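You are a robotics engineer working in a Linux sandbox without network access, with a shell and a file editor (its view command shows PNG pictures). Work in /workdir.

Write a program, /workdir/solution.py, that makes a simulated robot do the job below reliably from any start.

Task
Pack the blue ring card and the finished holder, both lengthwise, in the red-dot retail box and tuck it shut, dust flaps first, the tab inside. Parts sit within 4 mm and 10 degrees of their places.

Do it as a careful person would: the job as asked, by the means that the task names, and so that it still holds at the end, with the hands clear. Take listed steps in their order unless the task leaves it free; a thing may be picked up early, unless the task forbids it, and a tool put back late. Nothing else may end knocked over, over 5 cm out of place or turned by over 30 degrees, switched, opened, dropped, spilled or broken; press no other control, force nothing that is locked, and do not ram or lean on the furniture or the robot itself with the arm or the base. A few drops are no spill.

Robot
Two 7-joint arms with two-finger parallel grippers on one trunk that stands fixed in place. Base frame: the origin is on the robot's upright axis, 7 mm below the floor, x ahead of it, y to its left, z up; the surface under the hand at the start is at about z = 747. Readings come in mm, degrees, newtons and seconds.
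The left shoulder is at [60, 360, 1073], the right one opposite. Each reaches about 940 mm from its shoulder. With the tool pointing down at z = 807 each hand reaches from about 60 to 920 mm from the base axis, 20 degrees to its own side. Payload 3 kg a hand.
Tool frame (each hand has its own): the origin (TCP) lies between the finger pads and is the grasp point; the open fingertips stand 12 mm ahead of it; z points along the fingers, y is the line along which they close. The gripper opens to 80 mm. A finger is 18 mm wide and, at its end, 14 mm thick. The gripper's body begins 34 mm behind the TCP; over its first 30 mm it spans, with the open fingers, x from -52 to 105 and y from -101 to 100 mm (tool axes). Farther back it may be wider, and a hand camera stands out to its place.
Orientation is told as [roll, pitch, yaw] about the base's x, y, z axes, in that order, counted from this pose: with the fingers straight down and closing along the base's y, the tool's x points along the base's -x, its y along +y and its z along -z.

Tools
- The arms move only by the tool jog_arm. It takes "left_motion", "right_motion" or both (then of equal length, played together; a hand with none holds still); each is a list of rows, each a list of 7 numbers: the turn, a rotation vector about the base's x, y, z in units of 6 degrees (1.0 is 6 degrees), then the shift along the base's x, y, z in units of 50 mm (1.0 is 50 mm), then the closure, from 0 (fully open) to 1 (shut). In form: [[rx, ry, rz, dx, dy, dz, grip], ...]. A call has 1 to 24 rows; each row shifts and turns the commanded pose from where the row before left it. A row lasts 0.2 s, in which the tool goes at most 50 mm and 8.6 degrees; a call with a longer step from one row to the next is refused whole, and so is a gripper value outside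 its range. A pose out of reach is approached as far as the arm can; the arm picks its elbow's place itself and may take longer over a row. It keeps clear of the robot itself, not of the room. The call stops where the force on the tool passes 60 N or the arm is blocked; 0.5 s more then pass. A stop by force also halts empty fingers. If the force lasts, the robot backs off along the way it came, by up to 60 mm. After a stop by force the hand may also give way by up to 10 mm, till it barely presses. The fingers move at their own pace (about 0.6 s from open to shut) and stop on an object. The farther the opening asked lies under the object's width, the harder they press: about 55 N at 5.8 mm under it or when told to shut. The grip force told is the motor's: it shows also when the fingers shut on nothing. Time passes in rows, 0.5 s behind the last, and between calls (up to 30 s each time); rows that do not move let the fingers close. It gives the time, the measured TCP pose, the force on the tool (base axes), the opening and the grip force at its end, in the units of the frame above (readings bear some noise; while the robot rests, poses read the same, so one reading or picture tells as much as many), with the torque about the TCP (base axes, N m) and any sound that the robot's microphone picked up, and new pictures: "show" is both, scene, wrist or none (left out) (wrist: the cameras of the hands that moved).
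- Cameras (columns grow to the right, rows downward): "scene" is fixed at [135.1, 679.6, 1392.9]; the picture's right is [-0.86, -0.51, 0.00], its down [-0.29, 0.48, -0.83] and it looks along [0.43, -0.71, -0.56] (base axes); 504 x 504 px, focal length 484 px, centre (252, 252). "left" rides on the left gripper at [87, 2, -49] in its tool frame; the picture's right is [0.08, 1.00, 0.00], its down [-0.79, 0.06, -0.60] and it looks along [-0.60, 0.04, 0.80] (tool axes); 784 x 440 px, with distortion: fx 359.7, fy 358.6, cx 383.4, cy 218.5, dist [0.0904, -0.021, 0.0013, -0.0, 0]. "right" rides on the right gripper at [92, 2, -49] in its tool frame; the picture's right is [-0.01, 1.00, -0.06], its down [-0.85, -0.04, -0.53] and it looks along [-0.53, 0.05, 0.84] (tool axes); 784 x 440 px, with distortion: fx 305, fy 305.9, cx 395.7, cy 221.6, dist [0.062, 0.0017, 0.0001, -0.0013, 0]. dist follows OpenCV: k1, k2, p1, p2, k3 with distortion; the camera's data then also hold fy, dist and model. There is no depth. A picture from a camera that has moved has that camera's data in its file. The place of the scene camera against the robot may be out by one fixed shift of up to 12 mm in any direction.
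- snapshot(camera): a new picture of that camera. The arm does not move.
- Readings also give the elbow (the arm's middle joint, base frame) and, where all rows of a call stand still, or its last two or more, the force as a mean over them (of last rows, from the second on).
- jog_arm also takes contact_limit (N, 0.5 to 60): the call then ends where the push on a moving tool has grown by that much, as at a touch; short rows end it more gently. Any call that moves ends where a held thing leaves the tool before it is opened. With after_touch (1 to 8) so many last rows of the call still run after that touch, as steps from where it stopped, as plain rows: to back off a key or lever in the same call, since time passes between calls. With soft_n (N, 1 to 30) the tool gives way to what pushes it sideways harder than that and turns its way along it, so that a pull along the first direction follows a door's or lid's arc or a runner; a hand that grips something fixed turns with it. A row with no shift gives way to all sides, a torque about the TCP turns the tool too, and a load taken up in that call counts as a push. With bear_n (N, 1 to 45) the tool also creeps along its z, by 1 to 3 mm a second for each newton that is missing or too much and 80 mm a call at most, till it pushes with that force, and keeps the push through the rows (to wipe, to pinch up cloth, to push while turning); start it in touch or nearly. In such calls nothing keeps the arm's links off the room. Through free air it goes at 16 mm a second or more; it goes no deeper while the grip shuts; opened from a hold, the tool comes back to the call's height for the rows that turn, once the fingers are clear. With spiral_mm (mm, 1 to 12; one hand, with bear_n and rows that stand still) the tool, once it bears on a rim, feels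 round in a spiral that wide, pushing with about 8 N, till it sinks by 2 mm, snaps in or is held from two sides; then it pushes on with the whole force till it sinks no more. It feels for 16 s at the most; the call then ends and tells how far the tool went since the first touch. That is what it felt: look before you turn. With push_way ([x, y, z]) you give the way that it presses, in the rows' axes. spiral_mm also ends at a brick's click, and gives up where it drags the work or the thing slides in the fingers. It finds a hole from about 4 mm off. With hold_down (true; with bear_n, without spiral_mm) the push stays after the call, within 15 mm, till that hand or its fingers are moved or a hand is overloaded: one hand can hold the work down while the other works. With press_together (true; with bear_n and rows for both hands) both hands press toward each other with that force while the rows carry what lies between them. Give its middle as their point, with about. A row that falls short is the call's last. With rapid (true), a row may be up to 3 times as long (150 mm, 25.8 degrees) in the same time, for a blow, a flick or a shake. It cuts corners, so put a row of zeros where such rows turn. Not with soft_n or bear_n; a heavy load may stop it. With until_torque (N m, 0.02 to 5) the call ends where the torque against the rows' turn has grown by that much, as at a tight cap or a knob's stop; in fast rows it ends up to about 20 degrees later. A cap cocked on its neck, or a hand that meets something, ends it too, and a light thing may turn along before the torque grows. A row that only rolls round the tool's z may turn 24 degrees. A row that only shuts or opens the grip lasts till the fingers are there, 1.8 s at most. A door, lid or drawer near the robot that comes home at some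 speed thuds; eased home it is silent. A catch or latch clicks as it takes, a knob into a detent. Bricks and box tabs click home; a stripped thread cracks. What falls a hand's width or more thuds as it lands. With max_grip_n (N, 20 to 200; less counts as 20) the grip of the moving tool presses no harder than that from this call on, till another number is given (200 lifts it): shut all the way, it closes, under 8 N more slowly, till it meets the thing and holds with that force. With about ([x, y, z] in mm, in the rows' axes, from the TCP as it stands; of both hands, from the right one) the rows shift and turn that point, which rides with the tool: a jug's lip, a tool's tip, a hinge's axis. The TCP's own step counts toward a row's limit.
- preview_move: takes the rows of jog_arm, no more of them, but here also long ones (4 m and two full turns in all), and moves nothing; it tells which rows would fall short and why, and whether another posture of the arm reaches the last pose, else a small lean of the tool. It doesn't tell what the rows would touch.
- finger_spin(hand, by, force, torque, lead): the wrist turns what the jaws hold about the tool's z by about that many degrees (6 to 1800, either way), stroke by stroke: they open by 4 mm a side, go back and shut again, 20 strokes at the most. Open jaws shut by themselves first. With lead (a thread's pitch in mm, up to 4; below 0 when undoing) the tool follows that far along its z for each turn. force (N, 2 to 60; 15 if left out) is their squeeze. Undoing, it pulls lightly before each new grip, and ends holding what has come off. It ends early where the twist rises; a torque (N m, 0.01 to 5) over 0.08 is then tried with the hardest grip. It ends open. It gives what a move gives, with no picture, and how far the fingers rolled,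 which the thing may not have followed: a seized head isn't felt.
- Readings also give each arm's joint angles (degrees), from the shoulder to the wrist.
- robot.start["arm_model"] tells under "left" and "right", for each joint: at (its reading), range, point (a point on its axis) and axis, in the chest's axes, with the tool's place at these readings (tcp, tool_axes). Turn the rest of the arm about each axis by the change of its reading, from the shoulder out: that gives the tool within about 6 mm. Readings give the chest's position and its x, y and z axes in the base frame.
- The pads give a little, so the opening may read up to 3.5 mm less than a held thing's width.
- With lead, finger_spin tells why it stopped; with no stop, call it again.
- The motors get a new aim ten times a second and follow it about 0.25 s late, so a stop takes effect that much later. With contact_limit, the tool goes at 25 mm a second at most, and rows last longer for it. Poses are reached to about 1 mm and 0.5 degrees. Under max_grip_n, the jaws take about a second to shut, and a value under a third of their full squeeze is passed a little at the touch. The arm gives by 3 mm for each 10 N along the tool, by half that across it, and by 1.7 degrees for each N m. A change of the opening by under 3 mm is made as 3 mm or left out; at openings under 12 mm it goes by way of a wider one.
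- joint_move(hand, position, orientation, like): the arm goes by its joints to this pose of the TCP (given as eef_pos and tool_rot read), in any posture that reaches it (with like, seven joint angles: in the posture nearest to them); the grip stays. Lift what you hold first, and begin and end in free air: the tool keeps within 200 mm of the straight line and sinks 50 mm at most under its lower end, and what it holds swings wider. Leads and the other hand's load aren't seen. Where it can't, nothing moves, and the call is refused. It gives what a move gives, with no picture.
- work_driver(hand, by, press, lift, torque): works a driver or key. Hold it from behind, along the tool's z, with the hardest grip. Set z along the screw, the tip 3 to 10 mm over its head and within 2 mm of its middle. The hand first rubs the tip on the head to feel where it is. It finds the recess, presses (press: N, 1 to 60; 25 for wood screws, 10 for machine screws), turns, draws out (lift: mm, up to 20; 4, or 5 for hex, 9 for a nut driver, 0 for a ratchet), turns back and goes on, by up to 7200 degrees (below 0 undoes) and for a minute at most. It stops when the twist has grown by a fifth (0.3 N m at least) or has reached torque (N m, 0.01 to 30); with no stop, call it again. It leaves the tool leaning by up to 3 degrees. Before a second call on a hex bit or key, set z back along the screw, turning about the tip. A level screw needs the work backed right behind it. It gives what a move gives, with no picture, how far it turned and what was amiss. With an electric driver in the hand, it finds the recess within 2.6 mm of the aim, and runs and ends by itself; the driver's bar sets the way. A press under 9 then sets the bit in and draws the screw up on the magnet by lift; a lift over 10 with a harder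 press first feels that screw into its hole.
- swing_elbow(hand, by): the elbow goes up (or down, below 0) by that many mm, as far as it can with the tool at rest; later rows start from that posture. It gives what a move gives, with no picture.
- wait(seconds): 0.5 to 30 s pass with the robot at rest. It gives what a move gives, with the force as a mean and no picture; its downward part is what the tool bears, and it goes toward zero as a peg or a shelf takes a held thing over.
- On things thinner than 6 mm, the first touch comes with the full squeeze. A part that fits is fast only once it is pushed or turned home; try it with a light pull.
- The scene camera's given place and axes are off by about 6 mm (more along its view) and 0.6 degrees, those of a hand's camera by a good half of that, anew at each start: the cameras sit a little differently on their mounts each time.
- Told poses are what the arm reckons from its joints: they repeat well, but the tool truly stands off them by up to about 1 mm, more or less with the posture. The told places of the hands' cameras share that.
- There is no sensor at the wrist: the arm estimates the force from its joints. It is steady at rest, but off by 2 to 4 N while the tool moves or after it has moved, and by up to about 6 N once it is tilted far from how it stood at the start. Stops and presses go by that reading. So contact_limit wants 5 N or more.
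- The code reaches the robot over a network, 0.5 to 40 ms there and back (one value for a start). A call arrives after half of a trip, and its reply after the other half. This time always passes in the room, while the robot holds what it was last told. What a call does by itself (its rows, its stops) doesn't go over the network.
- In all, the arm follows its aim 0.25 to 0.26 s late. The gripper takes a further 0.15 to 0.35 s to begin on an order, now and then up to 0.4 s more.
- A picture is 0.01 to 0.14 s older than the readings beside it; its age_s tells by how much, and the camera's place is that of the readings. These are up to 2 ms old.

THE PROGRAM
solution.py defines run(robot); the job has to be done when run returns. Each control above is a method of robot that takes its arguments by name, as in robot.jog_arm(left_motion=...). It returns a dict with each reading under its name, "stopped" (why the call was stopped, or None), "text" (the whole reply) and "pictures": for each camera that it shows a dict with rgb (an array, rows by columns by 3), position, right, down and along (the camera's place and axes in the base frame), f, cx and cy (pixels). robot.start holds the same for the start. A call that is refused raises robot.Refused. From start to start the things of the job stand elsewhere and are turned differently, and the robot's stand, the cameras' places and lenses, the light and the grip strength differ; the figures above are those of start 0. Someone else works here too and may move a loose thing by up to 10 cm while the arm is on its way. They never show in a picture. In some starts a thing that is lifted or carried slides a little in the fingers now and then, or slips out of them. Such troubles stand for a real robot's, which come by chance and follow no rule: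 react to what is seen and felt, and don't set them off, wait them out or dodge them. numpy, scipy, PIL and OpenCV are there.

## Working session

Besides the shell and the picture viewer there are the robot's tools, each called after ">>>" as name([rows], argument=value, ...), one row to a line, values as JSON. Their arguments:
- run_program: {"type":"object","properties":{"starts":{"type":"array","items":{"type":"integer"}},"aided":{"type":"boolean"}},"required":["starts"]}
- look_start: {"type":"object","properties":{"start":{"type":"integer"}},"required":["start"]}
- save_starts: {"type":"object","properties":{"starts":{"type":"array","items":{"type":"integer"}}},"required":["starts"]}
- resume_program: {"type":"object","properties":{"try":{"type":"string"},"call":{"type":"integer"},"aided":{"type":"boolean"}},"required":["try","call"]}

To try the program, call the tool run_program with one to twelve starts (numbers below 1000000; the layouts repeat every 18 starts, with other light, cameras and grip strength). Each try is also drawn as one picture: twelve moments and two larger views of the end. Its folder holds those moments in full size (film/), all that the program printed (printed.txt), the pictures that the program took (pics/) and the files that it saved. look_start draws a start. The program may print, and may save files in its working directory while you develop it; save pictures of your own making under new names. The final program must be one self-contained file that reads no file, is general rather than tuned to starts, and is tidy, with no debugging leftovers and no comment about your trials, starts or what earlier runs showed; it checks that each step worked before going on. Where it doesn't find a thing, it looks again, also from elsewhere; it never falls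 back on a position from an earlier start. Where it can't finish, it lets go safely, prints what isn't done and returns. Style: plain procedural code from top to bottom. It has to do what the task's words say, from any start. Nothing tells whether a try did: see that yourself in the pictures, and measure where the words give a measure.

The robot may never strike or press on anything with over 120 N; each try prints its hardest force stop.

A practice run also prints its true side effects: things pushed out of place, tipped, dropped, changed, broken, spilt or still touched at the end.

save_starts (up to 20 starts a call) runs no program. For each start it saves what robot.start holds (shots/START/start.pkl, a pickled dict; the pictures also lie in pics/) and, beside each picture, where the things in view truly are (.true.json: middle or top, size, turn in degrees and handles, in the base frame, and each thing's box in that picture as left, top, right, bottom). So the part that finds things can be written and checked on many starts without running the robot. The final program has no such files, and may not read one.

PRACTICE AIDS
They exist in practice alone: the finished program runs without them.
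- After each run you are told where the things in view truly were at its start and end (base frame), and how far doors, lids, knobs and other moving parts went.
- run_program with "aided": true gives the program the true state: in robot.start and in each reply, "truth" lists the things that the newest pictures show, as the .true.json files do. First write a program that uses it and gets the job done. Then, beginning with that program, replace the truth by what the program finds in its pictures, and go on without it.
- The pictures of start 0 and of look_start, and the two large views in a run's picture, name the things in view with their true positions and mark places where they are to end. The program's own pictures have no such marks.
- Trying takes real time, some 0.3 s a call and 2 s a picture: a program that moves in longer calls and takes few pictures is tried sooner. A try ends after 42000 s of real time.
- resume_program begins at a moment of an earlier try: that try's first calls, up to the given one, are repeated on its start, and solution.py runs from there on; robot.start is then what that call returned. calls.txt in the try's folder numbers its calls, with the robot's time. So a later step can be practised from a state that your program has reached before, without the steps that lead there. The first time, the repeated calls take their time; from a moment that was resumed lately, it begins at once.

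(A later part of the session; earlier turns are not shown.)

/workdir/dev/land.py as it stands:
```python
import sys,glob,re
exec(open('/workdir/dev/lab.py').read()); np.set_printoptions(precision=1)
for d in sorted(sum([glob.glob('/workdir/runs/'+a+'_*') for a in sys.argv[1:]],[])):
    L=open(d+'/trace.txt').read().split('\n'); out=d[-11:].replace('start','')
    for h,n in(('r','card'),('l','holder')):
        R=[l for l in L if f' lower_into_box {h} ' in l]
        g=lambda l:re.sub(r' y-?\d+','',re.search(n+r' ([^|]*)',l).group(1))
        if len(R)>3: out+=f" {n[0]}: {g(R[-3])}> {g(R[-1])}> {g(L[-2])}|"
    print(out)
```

```bash
cd /workdir && ls && wc -l src/*.py && python dev/land.py 035
```

```text
dev
pics
runs
shots
solution.py
src
start0
   83 src/a_head.py
   83 src/b_models.py
  158 src/c_fit.py
   96 src/d_move.py
  173 src/e_find.py
  311 src/f_job.py
  904 total
035_30 c: 7.0,-1.3,46 t0 h1 > 7.0,-1.3,-10 t0 h0 > 7.0,-1.3,-10 t0 h0 | h: -2.0,1.1,103 t90 h12 > -2.0,0.1,108 t90 h11 > -80.9,191.2,-37 t91 h9 |
035_32 c: 7.0,-0.6,47 t0 h0 > 7.0,-0.6,-9 t0 h0 > 7.0,-0.6,-9 t0 h0 | h: -1.9,1.2,110 t90 h13 > -2.9,1.3,114 t90 h11 > -92.9,185.9,-37 t91 h8 |
035_33 c: 7.0,-0.9,46 t0 h-0 > 6.0,-0.9,-9 t0 h-0 > 3.0,-1.9,-9 t5 h-0 | h: -1.0,1.0,54 t90 h11 > -2.0,-1.0,-31 t91 h7 > -2.0,-1.0,-32 t91 h7 |
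035_39 c: 6.0,0.8,45 t0 h1 > 6.0,0.8,-9 t1 h-1 > 0.1,2.0,-9 t9 h-1 | h: -0.9,2.0,55 t89 h11 > -3.3,-6.9,-32 t101 h7 > -3.4,-6.8,-32 t102 h7 |
035_40 c: 7.1,-0.4,46 t0 h1 > 7.0,0.6,-9 t0 h0 > 8.0,0.7,-9 t0 h0 | h: -2.1,0.8,56 t90 h11 > -2.1,0.8,-34 t91 h8 > -1.1,0.9,-34 t91 h8 |
035_41 c: 6.0,-1.0,46 t0 h1 > 7.0,-1.0,-9 t0 h-0 > 8.0,-2.1,-9 t0 h-0 | h: -1.0,1.0,67 t90 h10 > -1.0,1.0,-32 t91 h7 > -1.0,1.0,-32 t91 h7 |
035_42 c: 6.0,-0.3,44 t0 h1 > 7.0,-0.4,-9 t1 h0 > 6.0,-0.4,-9 t0 h0 | h: -0.9,1.1,54 t90 h10 > -1.0,0.1,-33 t91 h8 > -2.1,-0.9,-33 t91 h8 |
035_43 c: 7.0,0.2,42 t0 h0 > 6.0,0.1,-9 t0 h-1 > 8.0,0.1,-9 t0 h-1 | h: -1.0,2.0,54 t90 h12 > -5.0,0.9,-32 t97 h7 > -1.0,1.0,-32 t90 h7 |
035_44 c: 7.1,-0.3,42 t0 h0 > 6.1,-0.4,-9 t0 h0 > 7.1,-0.4,-9 t0 h0 | h: -0.2,2.0,57 t89 h10 > -4.2,1.6,-33 t98 h7 > -1.2,1.9,-33 t90 h7 |
035_45 c: 6.0,-1.0,46 t0 h1 > 6.0,0.0,-9 t1 h-0 > 7.0,-0.0,-9 t0 h-0 | h: -1.0,2.0,54 t90 h10 > -3.0,1.0,-32 t91 h7 > -2.0,1.0,-32 t91 h7 |
035_46 c: 7.0,-0.4,45 t1 h2 > 6.9,-1.4,-10 t0 h-0 > 6.9,-1.4,-10 t0 h-0 | h: -0.9,1.0,55 t90 h10 > -0.1,-1.0,-33 t91 h8 > -0.1,-1.0,-33 t91 h8 |
035_47 c: 6.0,-0.1,44 t0 h2 > 6.0,0.9,-9 t0 h-0 > 7.0,-0.1,-9 t0 h-0 | h: -1.0,0.0,55 t90 h11 > -1.0,0.0,-32 t91 h7 > -1.0,0.0,-32 t91 h7 |
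```

```bash
cd /workdir && cat src/a_head.py src/b_models.py src/d_move.py
```

```text
"""Pack the ring card and the holder into the red-dot retail box and tuck it shut.

Box frame: origin in the middle of the rim, x towards the lid's hinge, y along
the box to the left, z up.  Sizes are nominal millimetres; every frame carries
the scale that the cameras measured.
"""
from collections import namedtuple
from contextlib import suppress
from itertools import combinations
from types import SimpleNamespace

import cv2
import numpy as np
from scipy.spatial.transform import Rotation

Frame = namedtuple("Frame", "origin axes scale")
View = namedtuple("View", "origin axes lens dist rgb levels")
Part = namedtuple("Part", "name hand colour top rise model crest face grips hover place lean release")

X, Y, Z = np.eye(3)
HERE = Frame(np.zeros(3), np.eye(3), 1.0)
BENCH = Frame(np.array([530.0, 0.0, 880.0]), np.eye(3), 1.0)  # where the search begins
SIDE = {"left": 1, "right": -1}
OTHER = {"left": "right", "right": "left"}
TOOL_DOWN = np.diag([-1.0, 1.0, -1.0])
BRIGHT, DARK, ANY = np.ones(3) / 3, -np.ones(3) / 3, np.zeros(3)
RED, GREEN, BLUE = np.array([[1.0, -1.0, 0.0], [-1.0, 0.7, 0.0], [-1.0, -0.4, 1.0]])
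DOT_PLACE = np.array([-12.5, -67.3, -13.5])
HINGE = (11.8, 0, 0.5)
CARD_TOP = -22.5  # the packed card's top edge against the rim
TIP = 12.0  # how far the fingertips stand ahead of the TCP
TUCK_GAP = 56
BOX_LEAN = 2.6  # degrees by which the box is leant back while it is shut
BOX_GIVE = 4.3  # how far the rim, the pad and the arms give while the tab is bent


class Trouble(Exception):
    """A step could not be done."""


class OutOfReach(Trouble):
    """An arm stopped short of a pose."""


# ---------------------------------------------------------------- geometry

def turn(axis, degrees):
    return Rotation.from_rotvec(np.multiply(axis, degrees), degrees=True).as_matrix()


def at(frame, x, y, z):
    """The base point that lies at these true millimetres in a frame."""
    return frame.origin + frame.axes @ [x, y, z]


def within(frame, point):
    return (point - frame.origin) @ frame.axes


def subframe(frame, x, y, z, axes=np.eye(3)):
    """A frame at these nominal millimetres in another one."""
    origin = frame.origin + frame.scale * frame.axes @ [x, y, z]
    return Frame(origin, frame.axes @ axes, frame.scale)


def relative(frame, inner):
    """Express inner (a frame or a view) in a frame's axes."""
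    return inner._replace(origin=within(frame, inner.origin), axes=frame.axes.T @ inner.axes)


def carried(frame, inner):
    """The opposite of relative."""
    return inner._replace(origin=at(frame, *inner.origin), axes=frame.axes @ inner.axes)


def tool_pose(frame, x, y, z, yaw, pitch=0):
    return carried(frame, Frame(np.array([x, y, z]), turn(Z, yaw) @ turn(Y, pitch) @ TOOL_DOWN, 1.0))


def heading(frame):
    return np.degrees(np.arctan2(frame.axes[1, 0], frame.axes[0, 0]))


# ------------------------------------------------------------- edge models
# A model is a list of short edges [start, end, normal, colour].  Each bounds a
# face with that outward normal, which lies to its left as seen from outside
# and stands out from its surroundings by that colour.

def edges(points, normal, colour):
    model = []
        stops = np.linspace(a, b, 2 + int(np.linalg.norm(np.subtract(b, a)) / 20))
        model += [[p, q, normal, colour] for p, q in zip(stops, stops[1:])]
    return model


def strip(a, b, normal, width, colour):
    """The two long sides of a narrow face that runs from a to b."""
    side = np.cross(normal, np.subtract(b, a))
    side = side * width / 2 / np.linalg.norm(side)
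    return edges([a - side, b - side], normal, colour) + edges([b + side, a + side], normal, colour)


def arc(x, y, z, radius, first, last, count):
    angles = np.radians(np.linspace(first, last, count + 1))
    return [np.array([x, y + radius * np.cos(a), z + radius * np.sin(a)]) for a in angles]


def mirrored(model, axis):
    flip = 1 - 2 * axis
    return [[b * flip, a * flip, normal * flip, colour] for a, b, normal, colour in model]


def top_face(x, y, z, colour):
    """A level rectangle of these half sizes."""
    return edges([(x, -y, z), (x, y, z), (-x, y, z), (-x, -y, z), (x, -y, z)], Z, colour)


def uprights(x, y, top, bottom, colour):
    """The four upright edges of a block of these half sizes."""
    corner = (edges([(-x, y, top), (-x, y, bottom)], -X, colour)
              + edges([(-x, y, bottom), (-x, y, top)], Y, colour))
    side = corner + mirrored(corner, Y)
    return side + mirrored(side, X)


PALLET = top_face(156, 305.5, 0, GREEN)
RED_DOT = edges(arc(*DOT_PLACE, 6.5, 360, 0, 8), -X, RED)
BOX_FRONT = edges([(-11.05, -80, 0), (-11.05, 80, 0)], Z, BRIGHT) + RED_DOT + uprights(12.5, 82.5, -3, -80, ANY)
BOX = BOX_FRONT + edges([(-12.35, 80, 0), (-12.35, -80, 0)], Z, BRIGHT)

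CARD_EDGE = top_face(2.5, 78, 0, BLUE)
CARD = CARD_EDGE + uprights(2.5, 78, -3, -75, BLUE)
CARD_FACE = (edges([(2.5, 78, -20), (2.5, 78, -100)], -X, BLUE)
             + edges([(-2.5, 78, -100), (-2.5, -78, -100), (-2.5, -78, -20)], -X, BLUE))

DISC_TOP = arc(0, -45, 0, 27.5, 45, 135, 4)
HOLDER_TOP = (strip((0.5, -19, 10.5), (0.5, 20, 10.5), Z, 4.7, BRIGHT)
              + strip((0.5, 29, 21.5), (0.5, 67, 21.5), Z, 4.7, BRIGHT)
              + [edge for a, b in zip(DISC_TOP, DISC_TOP[1:])
                 for edge in strip(a, b, np.cross(b - a, X) / np.linalg.norm(b - a), 5.7, BRIGHT)])
HOLDER_FACE = (edges(arc(-2.85, -45, 0, 25, 360, 0, 14), -X, DARK)
               + edges(arc(-2.85, -45, 0, 16, 0, 360, 10), -X, DARK)
               + edges([(-2.85, 70, 16.5), (-2.85, 70, -16.5), (-2.85, 32.5, -16.5),
                        (-2.85, 32.5, 16.5), (-2.85, 70, 16.5)], -X, DARK))
HOLDER_OUTLINE = (strip((-1.85, -16, 0), (-1.85, 20, 0), -X, 20.4, ANY)
                  + strip((-1.85, 32, 0), (-1.85, 67, 0), -X, 42, ANY))

# Lid, tab and flap stand along z of a frame on their hinge.
TAB_TIP = edges([(-0.6, 66, 34.3), (-0.6, -50, 34.3)], Z, BRIGHT)
TAB_INSIDE = edges([(-0.6, -66, 34.3), (-0.6, 66, 34.3)], -X, BRIGHT)
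LID = strip((0.4, -78, 11.2), (0.4, 78, 11.2), X, 22.8, BRIGHT)
FLAP = edges([(0.4, 10.5, 3), (0.4, 3, 18), (0.4, -6, 18), (0.4, -7, 3)], X, BRIGHT)

# top: height of the standing part's top edge against the rim; rise: that edge over its frame;
# grips: where it may be taken; hover: the hand's height while it hangs over the box;
# place: its x and y over the box;
# lean: how it is let go, so that it lands without sliding along the box;
# release: the lowest height at which the fingers stay off the lid.
RING_CARD = Part("ring card", "right", BLUE, top=-25, rise=0, model=CARD, crest=CARD_EDGE, face=CARD_FACE,
                 grips=((0, -2), (-30, -2), (30, -2)), hover=134, place=(7, -0.3), lean=0, release=31)
HOLDER = Part("holder", "left", BRIGHT, top=-79, rise=19, model=HOLDER_TOP + HOLDER_FACE,
              crest=HOLDER_TOP, face=HOLDER_FACE + HOLDER_OUTLINE,
              grips=((-39, 26), (42, 20)), hover=94, place=(-0.8, 1.5), lean=-4.5, release=23)


# ------------------------------------------------------------------ motion

def tool(reply, hand):
    turned = Rotation.from_euler("xyz", reply[hand + "_tool_rot"], degrees=True).as_matrix()
    return Frame(np.array(reply[hand + "_eef_pos"], float), turned @ TOOL_DOWN, 1.0)


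def move(rig, hand, *poses, step=40, gap=None, rest=0, **options):
    """Go through poses by at most step mm a row, then stand still for rest rows."""
    if gap is not None:
        rig.gap[hand] = gap
    rows = []
    for pose in poses:
        spin = Rotation.from_matrix(pose.axes @ rig.aim[hand].axes.T).as_rotvec(degrees=True)
        shift = pose.origin - rig.aim[hand].origin
        count = 1 + int(max(np.linalg.norm(shift) / step, np.linalg.norm(spin) / 8))
        rows += [[*(spin / 6 / count), *(shift / 50 / count)]] * count
        rig.aim[hand] = pose
    rows = [[float(v) for v in (*row, 1 - rig.gap[hand] / 80)] for row in rows + [[0] * 6] * rest]
    for first in range(0, len(rows), 24):
        rig.reply = rig.robot.jog_arm(**{hand + "_motion": rows[first:first + 24]}, **options)
        if rig.reply["stopped"]:
            rig.aim[hand] = tool(rig.reply, hand)
            raise Trouble(rig.reply["stopped"])
        if "out of reach" in rig.reply["text"]:
            rig.aim[hand] = tool(rig.reply, hand)
            raise OutOfReach(f"the {hand} hand can't reach its place")


def settle(rig, hand, pose, **options):
    """Go to a pose and take out what the arm is off by."""
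    move(rig, hand, pose, rest=1, **options)
    rig.aim[hand] = tool(rig.reply, hand)
    move(rig, hand, pose, rest=1)


def raised(pose, height):
    return pose._replace(origin=pose.origin + height * Z)


def travel(rig, hand, pose, height, **options):
    """Go to a pose by way of a base height, turning the wrist the way that it can."""
    start, middle = rig.aim[hand], 180 - 50 * SIDE[hand]
    a, b = ((heading(p) - middle + 180) % 360 for p in (start, pose))
    up, over = (raised(p, max(height - p.origin[2], 0)) for p in (start, pose))
    upright = min(turn(Z, (b - a) / 2) @ start.axes, turn(Z, (a - b) / 2) @ pose.axes,
                  key=lambda axes: axes[2, 2])
    move(rig, hand, up, Frame((up.origin + over.origin) / 2, upright, 1.0), over, pose, **options)


def lift_elbow(rig, hand):
    """Swing an elbow that has sunk towards the other arm out of its way."""
    if SIDE[hand] * rig.reply[hand + "_elbow"][1] < 150:
        rig.reply = rig.robot.swing_elbow(hand=hand, by=250)


def park(rig, hand, box):
    lift_elbow(rig, OTHER[hand])
    travel(rig, hand, tool_pose(box, -70, 340 * SIDE[hand], 170, -50 * SIDE[hand]), box.origin[2] + 80)


def holding(rig, hand):
    return 1.5 < rig.reply[hand + "_finger_gap"] < 8 and rig.gap[hand] == 0


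def photograph(rig, hand, poses, gap=56):
    """Take a picture as near to each pose as the arm gets.  Gives (picture, tool pose, finger gap)."""
    shots = []
    for pose in poses:
        with suppress(OutOfReach):
            travel(rig, hand, pose, pose.origin[2])
        move(rig, hand, gap=gap, rest=1 if gap == rig.gap[hand] else 6)
        picture = rig.robot.snapshot(camera=hand)["pictures"][hand]
        shots.append((picture, tool(rig.reply, hand), rig.reply[hand + "_finger_gap"]))
    return shots


def look(rig, hand, poses, gap=56):
    """Views from the camera's true place, without the hand's own fingers."""
    views = []
    for picture, pose, opening in photograph(rig, hand, poses, gap):
        views.append(carried(pose, carried(rig.mount[hand], relative(pose, make_view(picture)))))
        blank_fingers(views[-1], pose, opening)
    return views


def survey_poses(hand, middle):
    return [tool_pose(middle, x, y * SIDE[hand], 225, 0, 10)
            for x, y in ((-170, 110), (-90, 190), (-170, 280))]


def look_across(rig, hand, box, places, height=75):
    """Look along the box from over these x."""
    return look(rig, hand, [tool_pose(box, x, 12 * SIDE[hand], height, -90 * SIDE[hand]) for x in places])
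```

```bash
cd /workdir && cat src/f_job.py
```

```text
# --------------------------------------------------------- filling the box

def bend_lid_back(rig, box):
    """Crease the lid backwards, so that it leaves room for the fingers."""
    for deeper in range(4):
        box, views = measure_box(rig, "right", box)
        _, angle, support = tilt_about_hinge(views, TAB_INSIDE, subframe(box, *HINGE), 110, 170, (0, 0, 2.5))
        if support > 0.75 and angle > 118:
            return box, views
        path = [tool_pose(box, x, 0, z, 90) for x, z in
                ((-6, 60), (-6, 26), (8, 24), (24, 21), (32, 17), (32, 13 - deeper), (20, 25), (0, 45))]
        move(rig, "right", raised(path[0], 15), path[0], gap=1, rest=4)
        move(rig, "right", *path[1:6], step=6, rest=4)
        move(rig, "right", *path[6:], step=6)
    raise Trouble("the lid does not stay open")


def clearance(pose, box):
    """The distance between the hand's body or camera and the open box."""
    grid = np.mgrid[-13:38:10, -83:84:8.3, -60:31:10].reshape(3, -1).T
    points = within(pose, box.origin + grid @ box.axes.T)
    blocks = (((-33, -103, -140), (33, 103, -32)), ((-55, -35, -140), (115, 35, -28)))
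    return min(np.linalg.norm(points - np.clip(points, *block), axis=1).min() for block in blocks)


def choose_grip(part, found, box):
    """The first grip that suits the wrist and keeps the hand off the box."""
    side, grips = SIDE[part.hand], []
    for y, z in part.grips:
        spot = Frame(subframe(found, 0, y, z).origin, turn(Z, heading(found)), 1.0)
        grips += [tool_pose(spot, 0, 0, 0, yaw) for yaw in (-90 * side, 90 * side)
                  if abs((heading(found) + yaw + 50 * side + 180) % 360 - 180) < 145]
    return max(grips, key=lambda grip: min(clearance(grip, box), 8))


def pick(rig, part, box):
    """Take a part by its top edge.  Gives the grip, and the part in the tool frame."""
    hand = part.hand
    for _ in range(4):
        found = find_part(rig, part, box)
        if part is RING_CARD and abs(heading(found)) > 90:
            found = subframe(found, 0, 0, 0, turn(Z, 180))
        grip = choose_grip(part, found, box)
        travel(rig, hand, raised(grip, 35), box.origin[2] + 65)
        views = look(rig, hand, [raised(grip, 35)], gap=30)
        again, support = fit(views, part.crest, found, shift=(5, 0, 0), tilt=(0, 0, 3), blurs=(2, 1))
        if support < 0.45:
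            continue
        grip = carried(again, relative(found, grip))
        settle(rig, hand, grip, step=10, contact_limit=10)
        move(rig, hand, gap=0, rest=1, max_grip_n=45)
        if holding(rig, hand):
            return grip, relative(grip, again)
        move(rig, hand, gap=30, rest=4)
    raise Trouble(f"the {part.name} could not be gripped")


def measure_held(rig, part, held, box):
    """See with the other hand how the part hangs over the box, in the tool frame."""
    lift_elbow(rig, part.hand)
    for bearing, z, pitch in ((35, 160, -21), (50, 160, -21), (33, 100, -28)):
        post = tool_pose(subframe(box, 0, 0, 0, turn(Z, bearing * SIDE[part.hand])), -198, 0, z, 0, pitch)
        view, = look(rig, OTHER[part.hand], [post], gap=80)
        seen, box_support = fit([view], BOX_FRONT, box, shift=(0, 6, 6))
        hand = tool(rig.reply, part.hand)
        found, support = fit([carried(box, relative(seen, view))], part.face, carried(hand, held),
                             shift=(0, 16, 20), tilt=(18, 0, 0), seeds=3000)
        if support > 0.6 and box_support > 0.4:
            return relative(hand, found)
    raise Trouble(f"the {part.name} was not seen hanging over the box")


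def pose_over_box(part, held, box, x, height):
    """The tool pose at this height which hangs the part lengthwise over the box's middle."""
    pose = carried(subframe(box, *part.place, 0, turn(X, part.lean)), relative(held, HERE))
    return pose._replace(origin=at(box, x, within(box, pose.origin)[1], height))


def bring_over_box(rig, part, held, box):
    """Hang the part just over the box.  Gives its place in the tool frame, measured anew."""
    pose = pose_over_box(part, held, box, 0.7 * part.place[0], part.hover)
    travel(rig, part.hand, pose, pose.origin[2] + 15, step=30)
    return measure_held(rig, part, held, box)


def drag_card_back(rig, part, held, box, card_x, depth):
    """Draw the top of a card that leans forwards back with the hanging holder's disc.  Gives its new x."""
    disc = subframe(carried(pose_over_box(part, held, box, 0, 0), held), 0, -45, 0)
    touch = (28 + CARD_TOP) * box.scale - within(box, disc.origin)[2]
    start, end = max(card_x - 1, -6.5 * box.scale), 7 * box.scale
    path = [pose_over_box(part, held, box, x, touch + z) for x, z in
            ((0, 30), (0, 6), (start, 4), (start, -depth), (end, -depth), (end, 4), (0, 6))]
    move(rig, part.hand, *path[:2], step=5, contact_limit=8)
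    move(rig, part.hand, *path[2:], step=1.5)
    move(rig, part.hand, raised(path[-1], 45), step=15)
    side = np.sign(path[0].axes[:, 0] @ box.axes[:, 1])
    view, = look(rig, part.hand, [tool_pose(box, 38, 15 * side, part.hover + 10, -65 * side)], gap=0)
    return card_in_box(view, box)


def lower_into_box(rig, part, held, box, card_x):
    """Lower the held part as far as the fingers can follow, in front of a card at card_x, and let it go."""
    hand, x = part.hand, part.place[0] * box.scale
    move(rig, hand, raised(rig.aim[hand], 40), step=15)
    for depth in (1.5, 2, 3):
        if card_x is not None and card_x < 3.5:
            held = bring_over_box(rig, part, held, box)
            card_x = drag_card_back(rig, part, held, box, card_x, depth)
    if card_x is not None:
        x = np.clip(card_x - 7 * box.scale, -3, x)
    for _ in range(3):
        held = bring_over_box(rig, part, held, box)
        move(rig, hand, pose_over_box(part, held, box, 0.7 * x, part.hover - 8), step=8)
        try:
            move(rig, hand, pose_over_box(part, held, box, min(x, 0.7 * x), part.release + 15),
                 step=5, contact_limit=8)
            settle(rig, hand, pose_over_box(part, held, box, x, part.release), step=5, contact_limit=8)
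        except Trouble:
            if not holding(rig, hand):
                raise
            x -= 1.2
            continue
        move(rig, hand, gap=12.5, rest=7)
        move(rig, hand, raised(rig.aim[hand], 45), step=15)
        return
    raise Trouble(f"the {part.name} does not go into the box")


def pack(rig, part, box, views):
    """Put a part into the box, which its hand has just measured in these views."""
    for _ in range(3):
        card_x = None if part is RING_CARD else card_in_box(views[1], box)
        grip, held = pick(rig, part, box)
        try:
            lower_into_box(rig, part, held, box, card_x)
            went_in = True
        except Trouble as trouble:
            print(f"Looking again: {trouble}.")
            went_in = False
            if holding(rig, part.hand):
                travel(rig, part.hand, raised(grip, 30), box.origin[2] + part.hover + 15, step=25)
                with suppress(Trouble):
                    move(rig, part.hand, grip, step=5, contact_limit=8)
            move(rig, part.hand, gap=14, rest=5)
        park(rig, OTHER[part.hand], box)
        box, views = measure_box(rig, part.hand, box)
        if is_packed(rig, part, box, views[1]):
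            return box
        if went_in and (card_in_box(views[1], box) or 0) < 0:
            print("Not as it should be: the ring card has tipped forwards over the holder.")
            return box
    raise Trouble(f"the {part.name} is not in the box")


# -------------------------------------------------------- shutting the box

def fold_flap(rig, box, end):
    """Sweep the dust flap at one end inwards and crease it."""
    hinge = subframe(box, 0, 82 * end, 0, turn(Z, 90 * end))
    for deeper in range(3):
        path = [tool_pose(box, -1.5, end * (82.5 * box.scale + y), z + TIP, 0) for y, z in
                ((23, 45), (23, 8), (-3, 8), (-9, 3), (-19, 2), (-19, -1 - deeper))]
        travel(rig, "left", path[0], path[0].origin[2])
        move(rig, "left", gap=1, rest=1)
        move(rig, "left", path[1], step=20)
        move(rig, "left", *path[2:], step=6, rest=4)
        move(rig, "left", raised(path[-1], 50), step=15)
        views = look(rig, "left", [tool_pose(box, 45, 85 * end, 70, 0)])
        model = mirrored(FLAP, Y) if end > 0 else FLAP
        _, angle, support = tilt_about_hinge(views, model, hinge, 0, 80, (0, 2, 0))
        if support > 0.5 and angle < 65:
            return
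    raise Trouble("a dust flap does not stay folded")


def leant_back(box):
    return subframe(subframe(box, 12.5, 0, -125, turn(Y, BOX_LEAN)), -12.5, 0, 125)


def steady_box(rig, box):
    """Put the right fingers loosely round the box's end and lean it back, so that nothing in it tips.

    Gives the way back.
    """
    end = -82.5 * box.scale
    path = [tool_pose(box, 0, end + y, z, 90, -60) for y, z in ((-60, 60), (-35, -5), (1, -24))]
    travel(rig, "right", path[0], box.origin[2] + 100, gap=45)
    move(rig, "right", path[1])
    settle(rig, "right", path[2], step=10)
    move(rig, "right", gap=25 * box.scale + 1.5, rest=4)
    move(rig, "right", carried(leant_back(box), relative(box, path[2])), step=0.4)
    return path[::-1]


def release_box(rig, way_back):
    move(rig, "right", way_back[0], step=0.2)
    move(rig, "right", gap=45, rest=5)
    move(rig, "right", *way_back[1:], step=15)


def pad_edge(box, x, z):
    """The left tool pose that puts the front finger's inner tip edge here."""
    return tool_pose(box, x + TUCK_GAP / 2, 0, z + TIP, -90)


def stand_lid_up(rig, box, tip):
    """Bring the lid upright with the insides of the fingers.  Gives the tab's new tip."""
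    for further in range(5):
        if tip is None or tip[0] > 20:
            path = ((-8, 50), (-8, 18), (7.5 - 1.5 * further - TUCK_GAP, 18), (-33, 18), (-33, 50))
        elif tip[0] < 3:
            path = ((-20, 50), (-20, 18), (13 + 4 * further, 18), (-8, 18), (-8, 50))
        else:
            return tip
        path = [pad_edge(box, x, z) for x, z in path]
        travel(rig, "left", path[0], path[0].origin[2], gap=TUCK_GAP)
        move(rig, "left", *path[1:], step=4)
        tip = find_tab(rig, box)
    raise Trouble("the lid does not stand upright")


def tuck_path(scale):
    """Where the pad's edge goes to curl the tab under the lid and lead it behind the front wall."""
    path = []
    for lid, tab in np.radians([(85, 85), (78, 102), (68, 113), (55, 116), (43, 117),
                                (32, 117), (25, 114), (19, 109)]):
        x = HINGE[0] - 22.4 * np.cos(lid) - 7 * np.cos(lid - tab)
        z = HINGE[2] + 22.4 * np.sin(lid) + 7 * np.sin(lid - tab)
        path.append((scale * x + BOX_GIVE, scale * z))
    return path


def tuck_tab(rig, box, tip, lead):
    x, _, z = stand_lid_up(rig, box, tip)
    move(rig, "left", pad_edge(box, x + 5.3, z + 18))
    settle(rig, "left", pad_edge(box, x + 5.3, z + 4), step=8)
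    path = [pad_edge(box, x + 5.3, z - 1)] + [pad_edge(box, u + lead, v) for u, v in tuck_path(box.scale)]
    move(rig, "left", *path, step=1.5, rest=2)
    move(rig, "left", pad_edge(box, -15, 3), step=0.8)
    move(rig, "left", pad_edge(box, -22, 12), pad_edge(box, -22, 45), step=6)


def press_lid(rig, box, depth):
    move(rig, "left", pad_edge(box, 2, 45), pad_edge(box, 2, 16), step=20)
    move(rig, "left", pad_edge(box, 2, 11), pad_edge(box, 0, 5), pad_edge(box, -0.5, -depth), step=1, rest=2)
    move(rig, "left", pad_edge(box, -0.5, 4), step=1)
    move(rig, "left", pad_edge(box, 2, 45), step=8)


def shut_lid(rig, box):
    """Tuck the tab and, once it is seen to be inside, press the lid home."""
    tip = None
    for lead in (0, -1, 1.5, -2, 3):
        tuck_tab(rig, box, tip, lead)
        angle = lid_angle(rig, box)
        for depth in (0, 1.5, 3):
            if angle is None:
                break
            press_lid(rig, box, depth)
            angle = lid_angle(rig, box)
            if angle is not None and angle < 5:
                return
        tip = find_tab(rig, box)
    raise Trouble("the lid does not stay shut with its tab inside")


def let_go(rig):
    """Open each hand a little and draw it back along its fingers."""
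    for hand in SIDE:
        try:
            pose = rig.aim[hand] = tool(rig.reply, hand)
            move(rig, hand, gap=min(rig.reply[hand + "_finger_gap"] + 14, 80), rest=5)
            back = pose._replace(origin=at(pose, 0, 0, -50))
            move(rig, hand, back, raised(back, 60), step=15)
        except (Trouble, rig.robot.Refused) as trouble:
            print(f"The {hand} hand could not draw back: {trouble}")


def run(robot):
    rig = SimpleNamespace(robot=robot, reply=robot.start, mount={})
    rig.aim = {hand: tool(rig.reply, hand) for hand in SIDE}
    rig.gap = {hand: min(robot.start[hand + "_finger_gap"], 80) for hand in SIDE}
    to_do = ["pack the ring card", "pack the holder", "fold the dust flaps", "tuck the box shut"]
    try:
        for hand in SIDE:
            park(rig, OTHER[hand], BENCH)
            calibrate(rig, hand)
        box = find_box(rig)
        park(rig, "left", box)
        box, views = bend_lid_back(rig, box)
        box = pack(rig, RING_CARD, box, views)
        to_do.pop(0)

        park(rig, "right", box)
        box, views = measure_box(rig, "left", box)
        box = pack(rig, HOLDER, box, views)
        to_do.pop(0)

        for end in (1, -1):
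            fold_flap(rig, box, end)
        to_do.pop(0)

        park(rig, "left", box)
        way_back = steady_box(rig, measure_box(rig, "right", box)[0])
        box, _ = measure_box(rig, "left", leant_back(box))
        shut_lid(rig, box)
        release_box(rig, way_back)
        print("The card and the holder are packed, and the box is tucked shut.")
    except (Trouble, robot.Refused) as trouble:
        print(f"Stopped: {trouble}. Not done: {', '.join(to_do)}.")
    let_go(rig)
```

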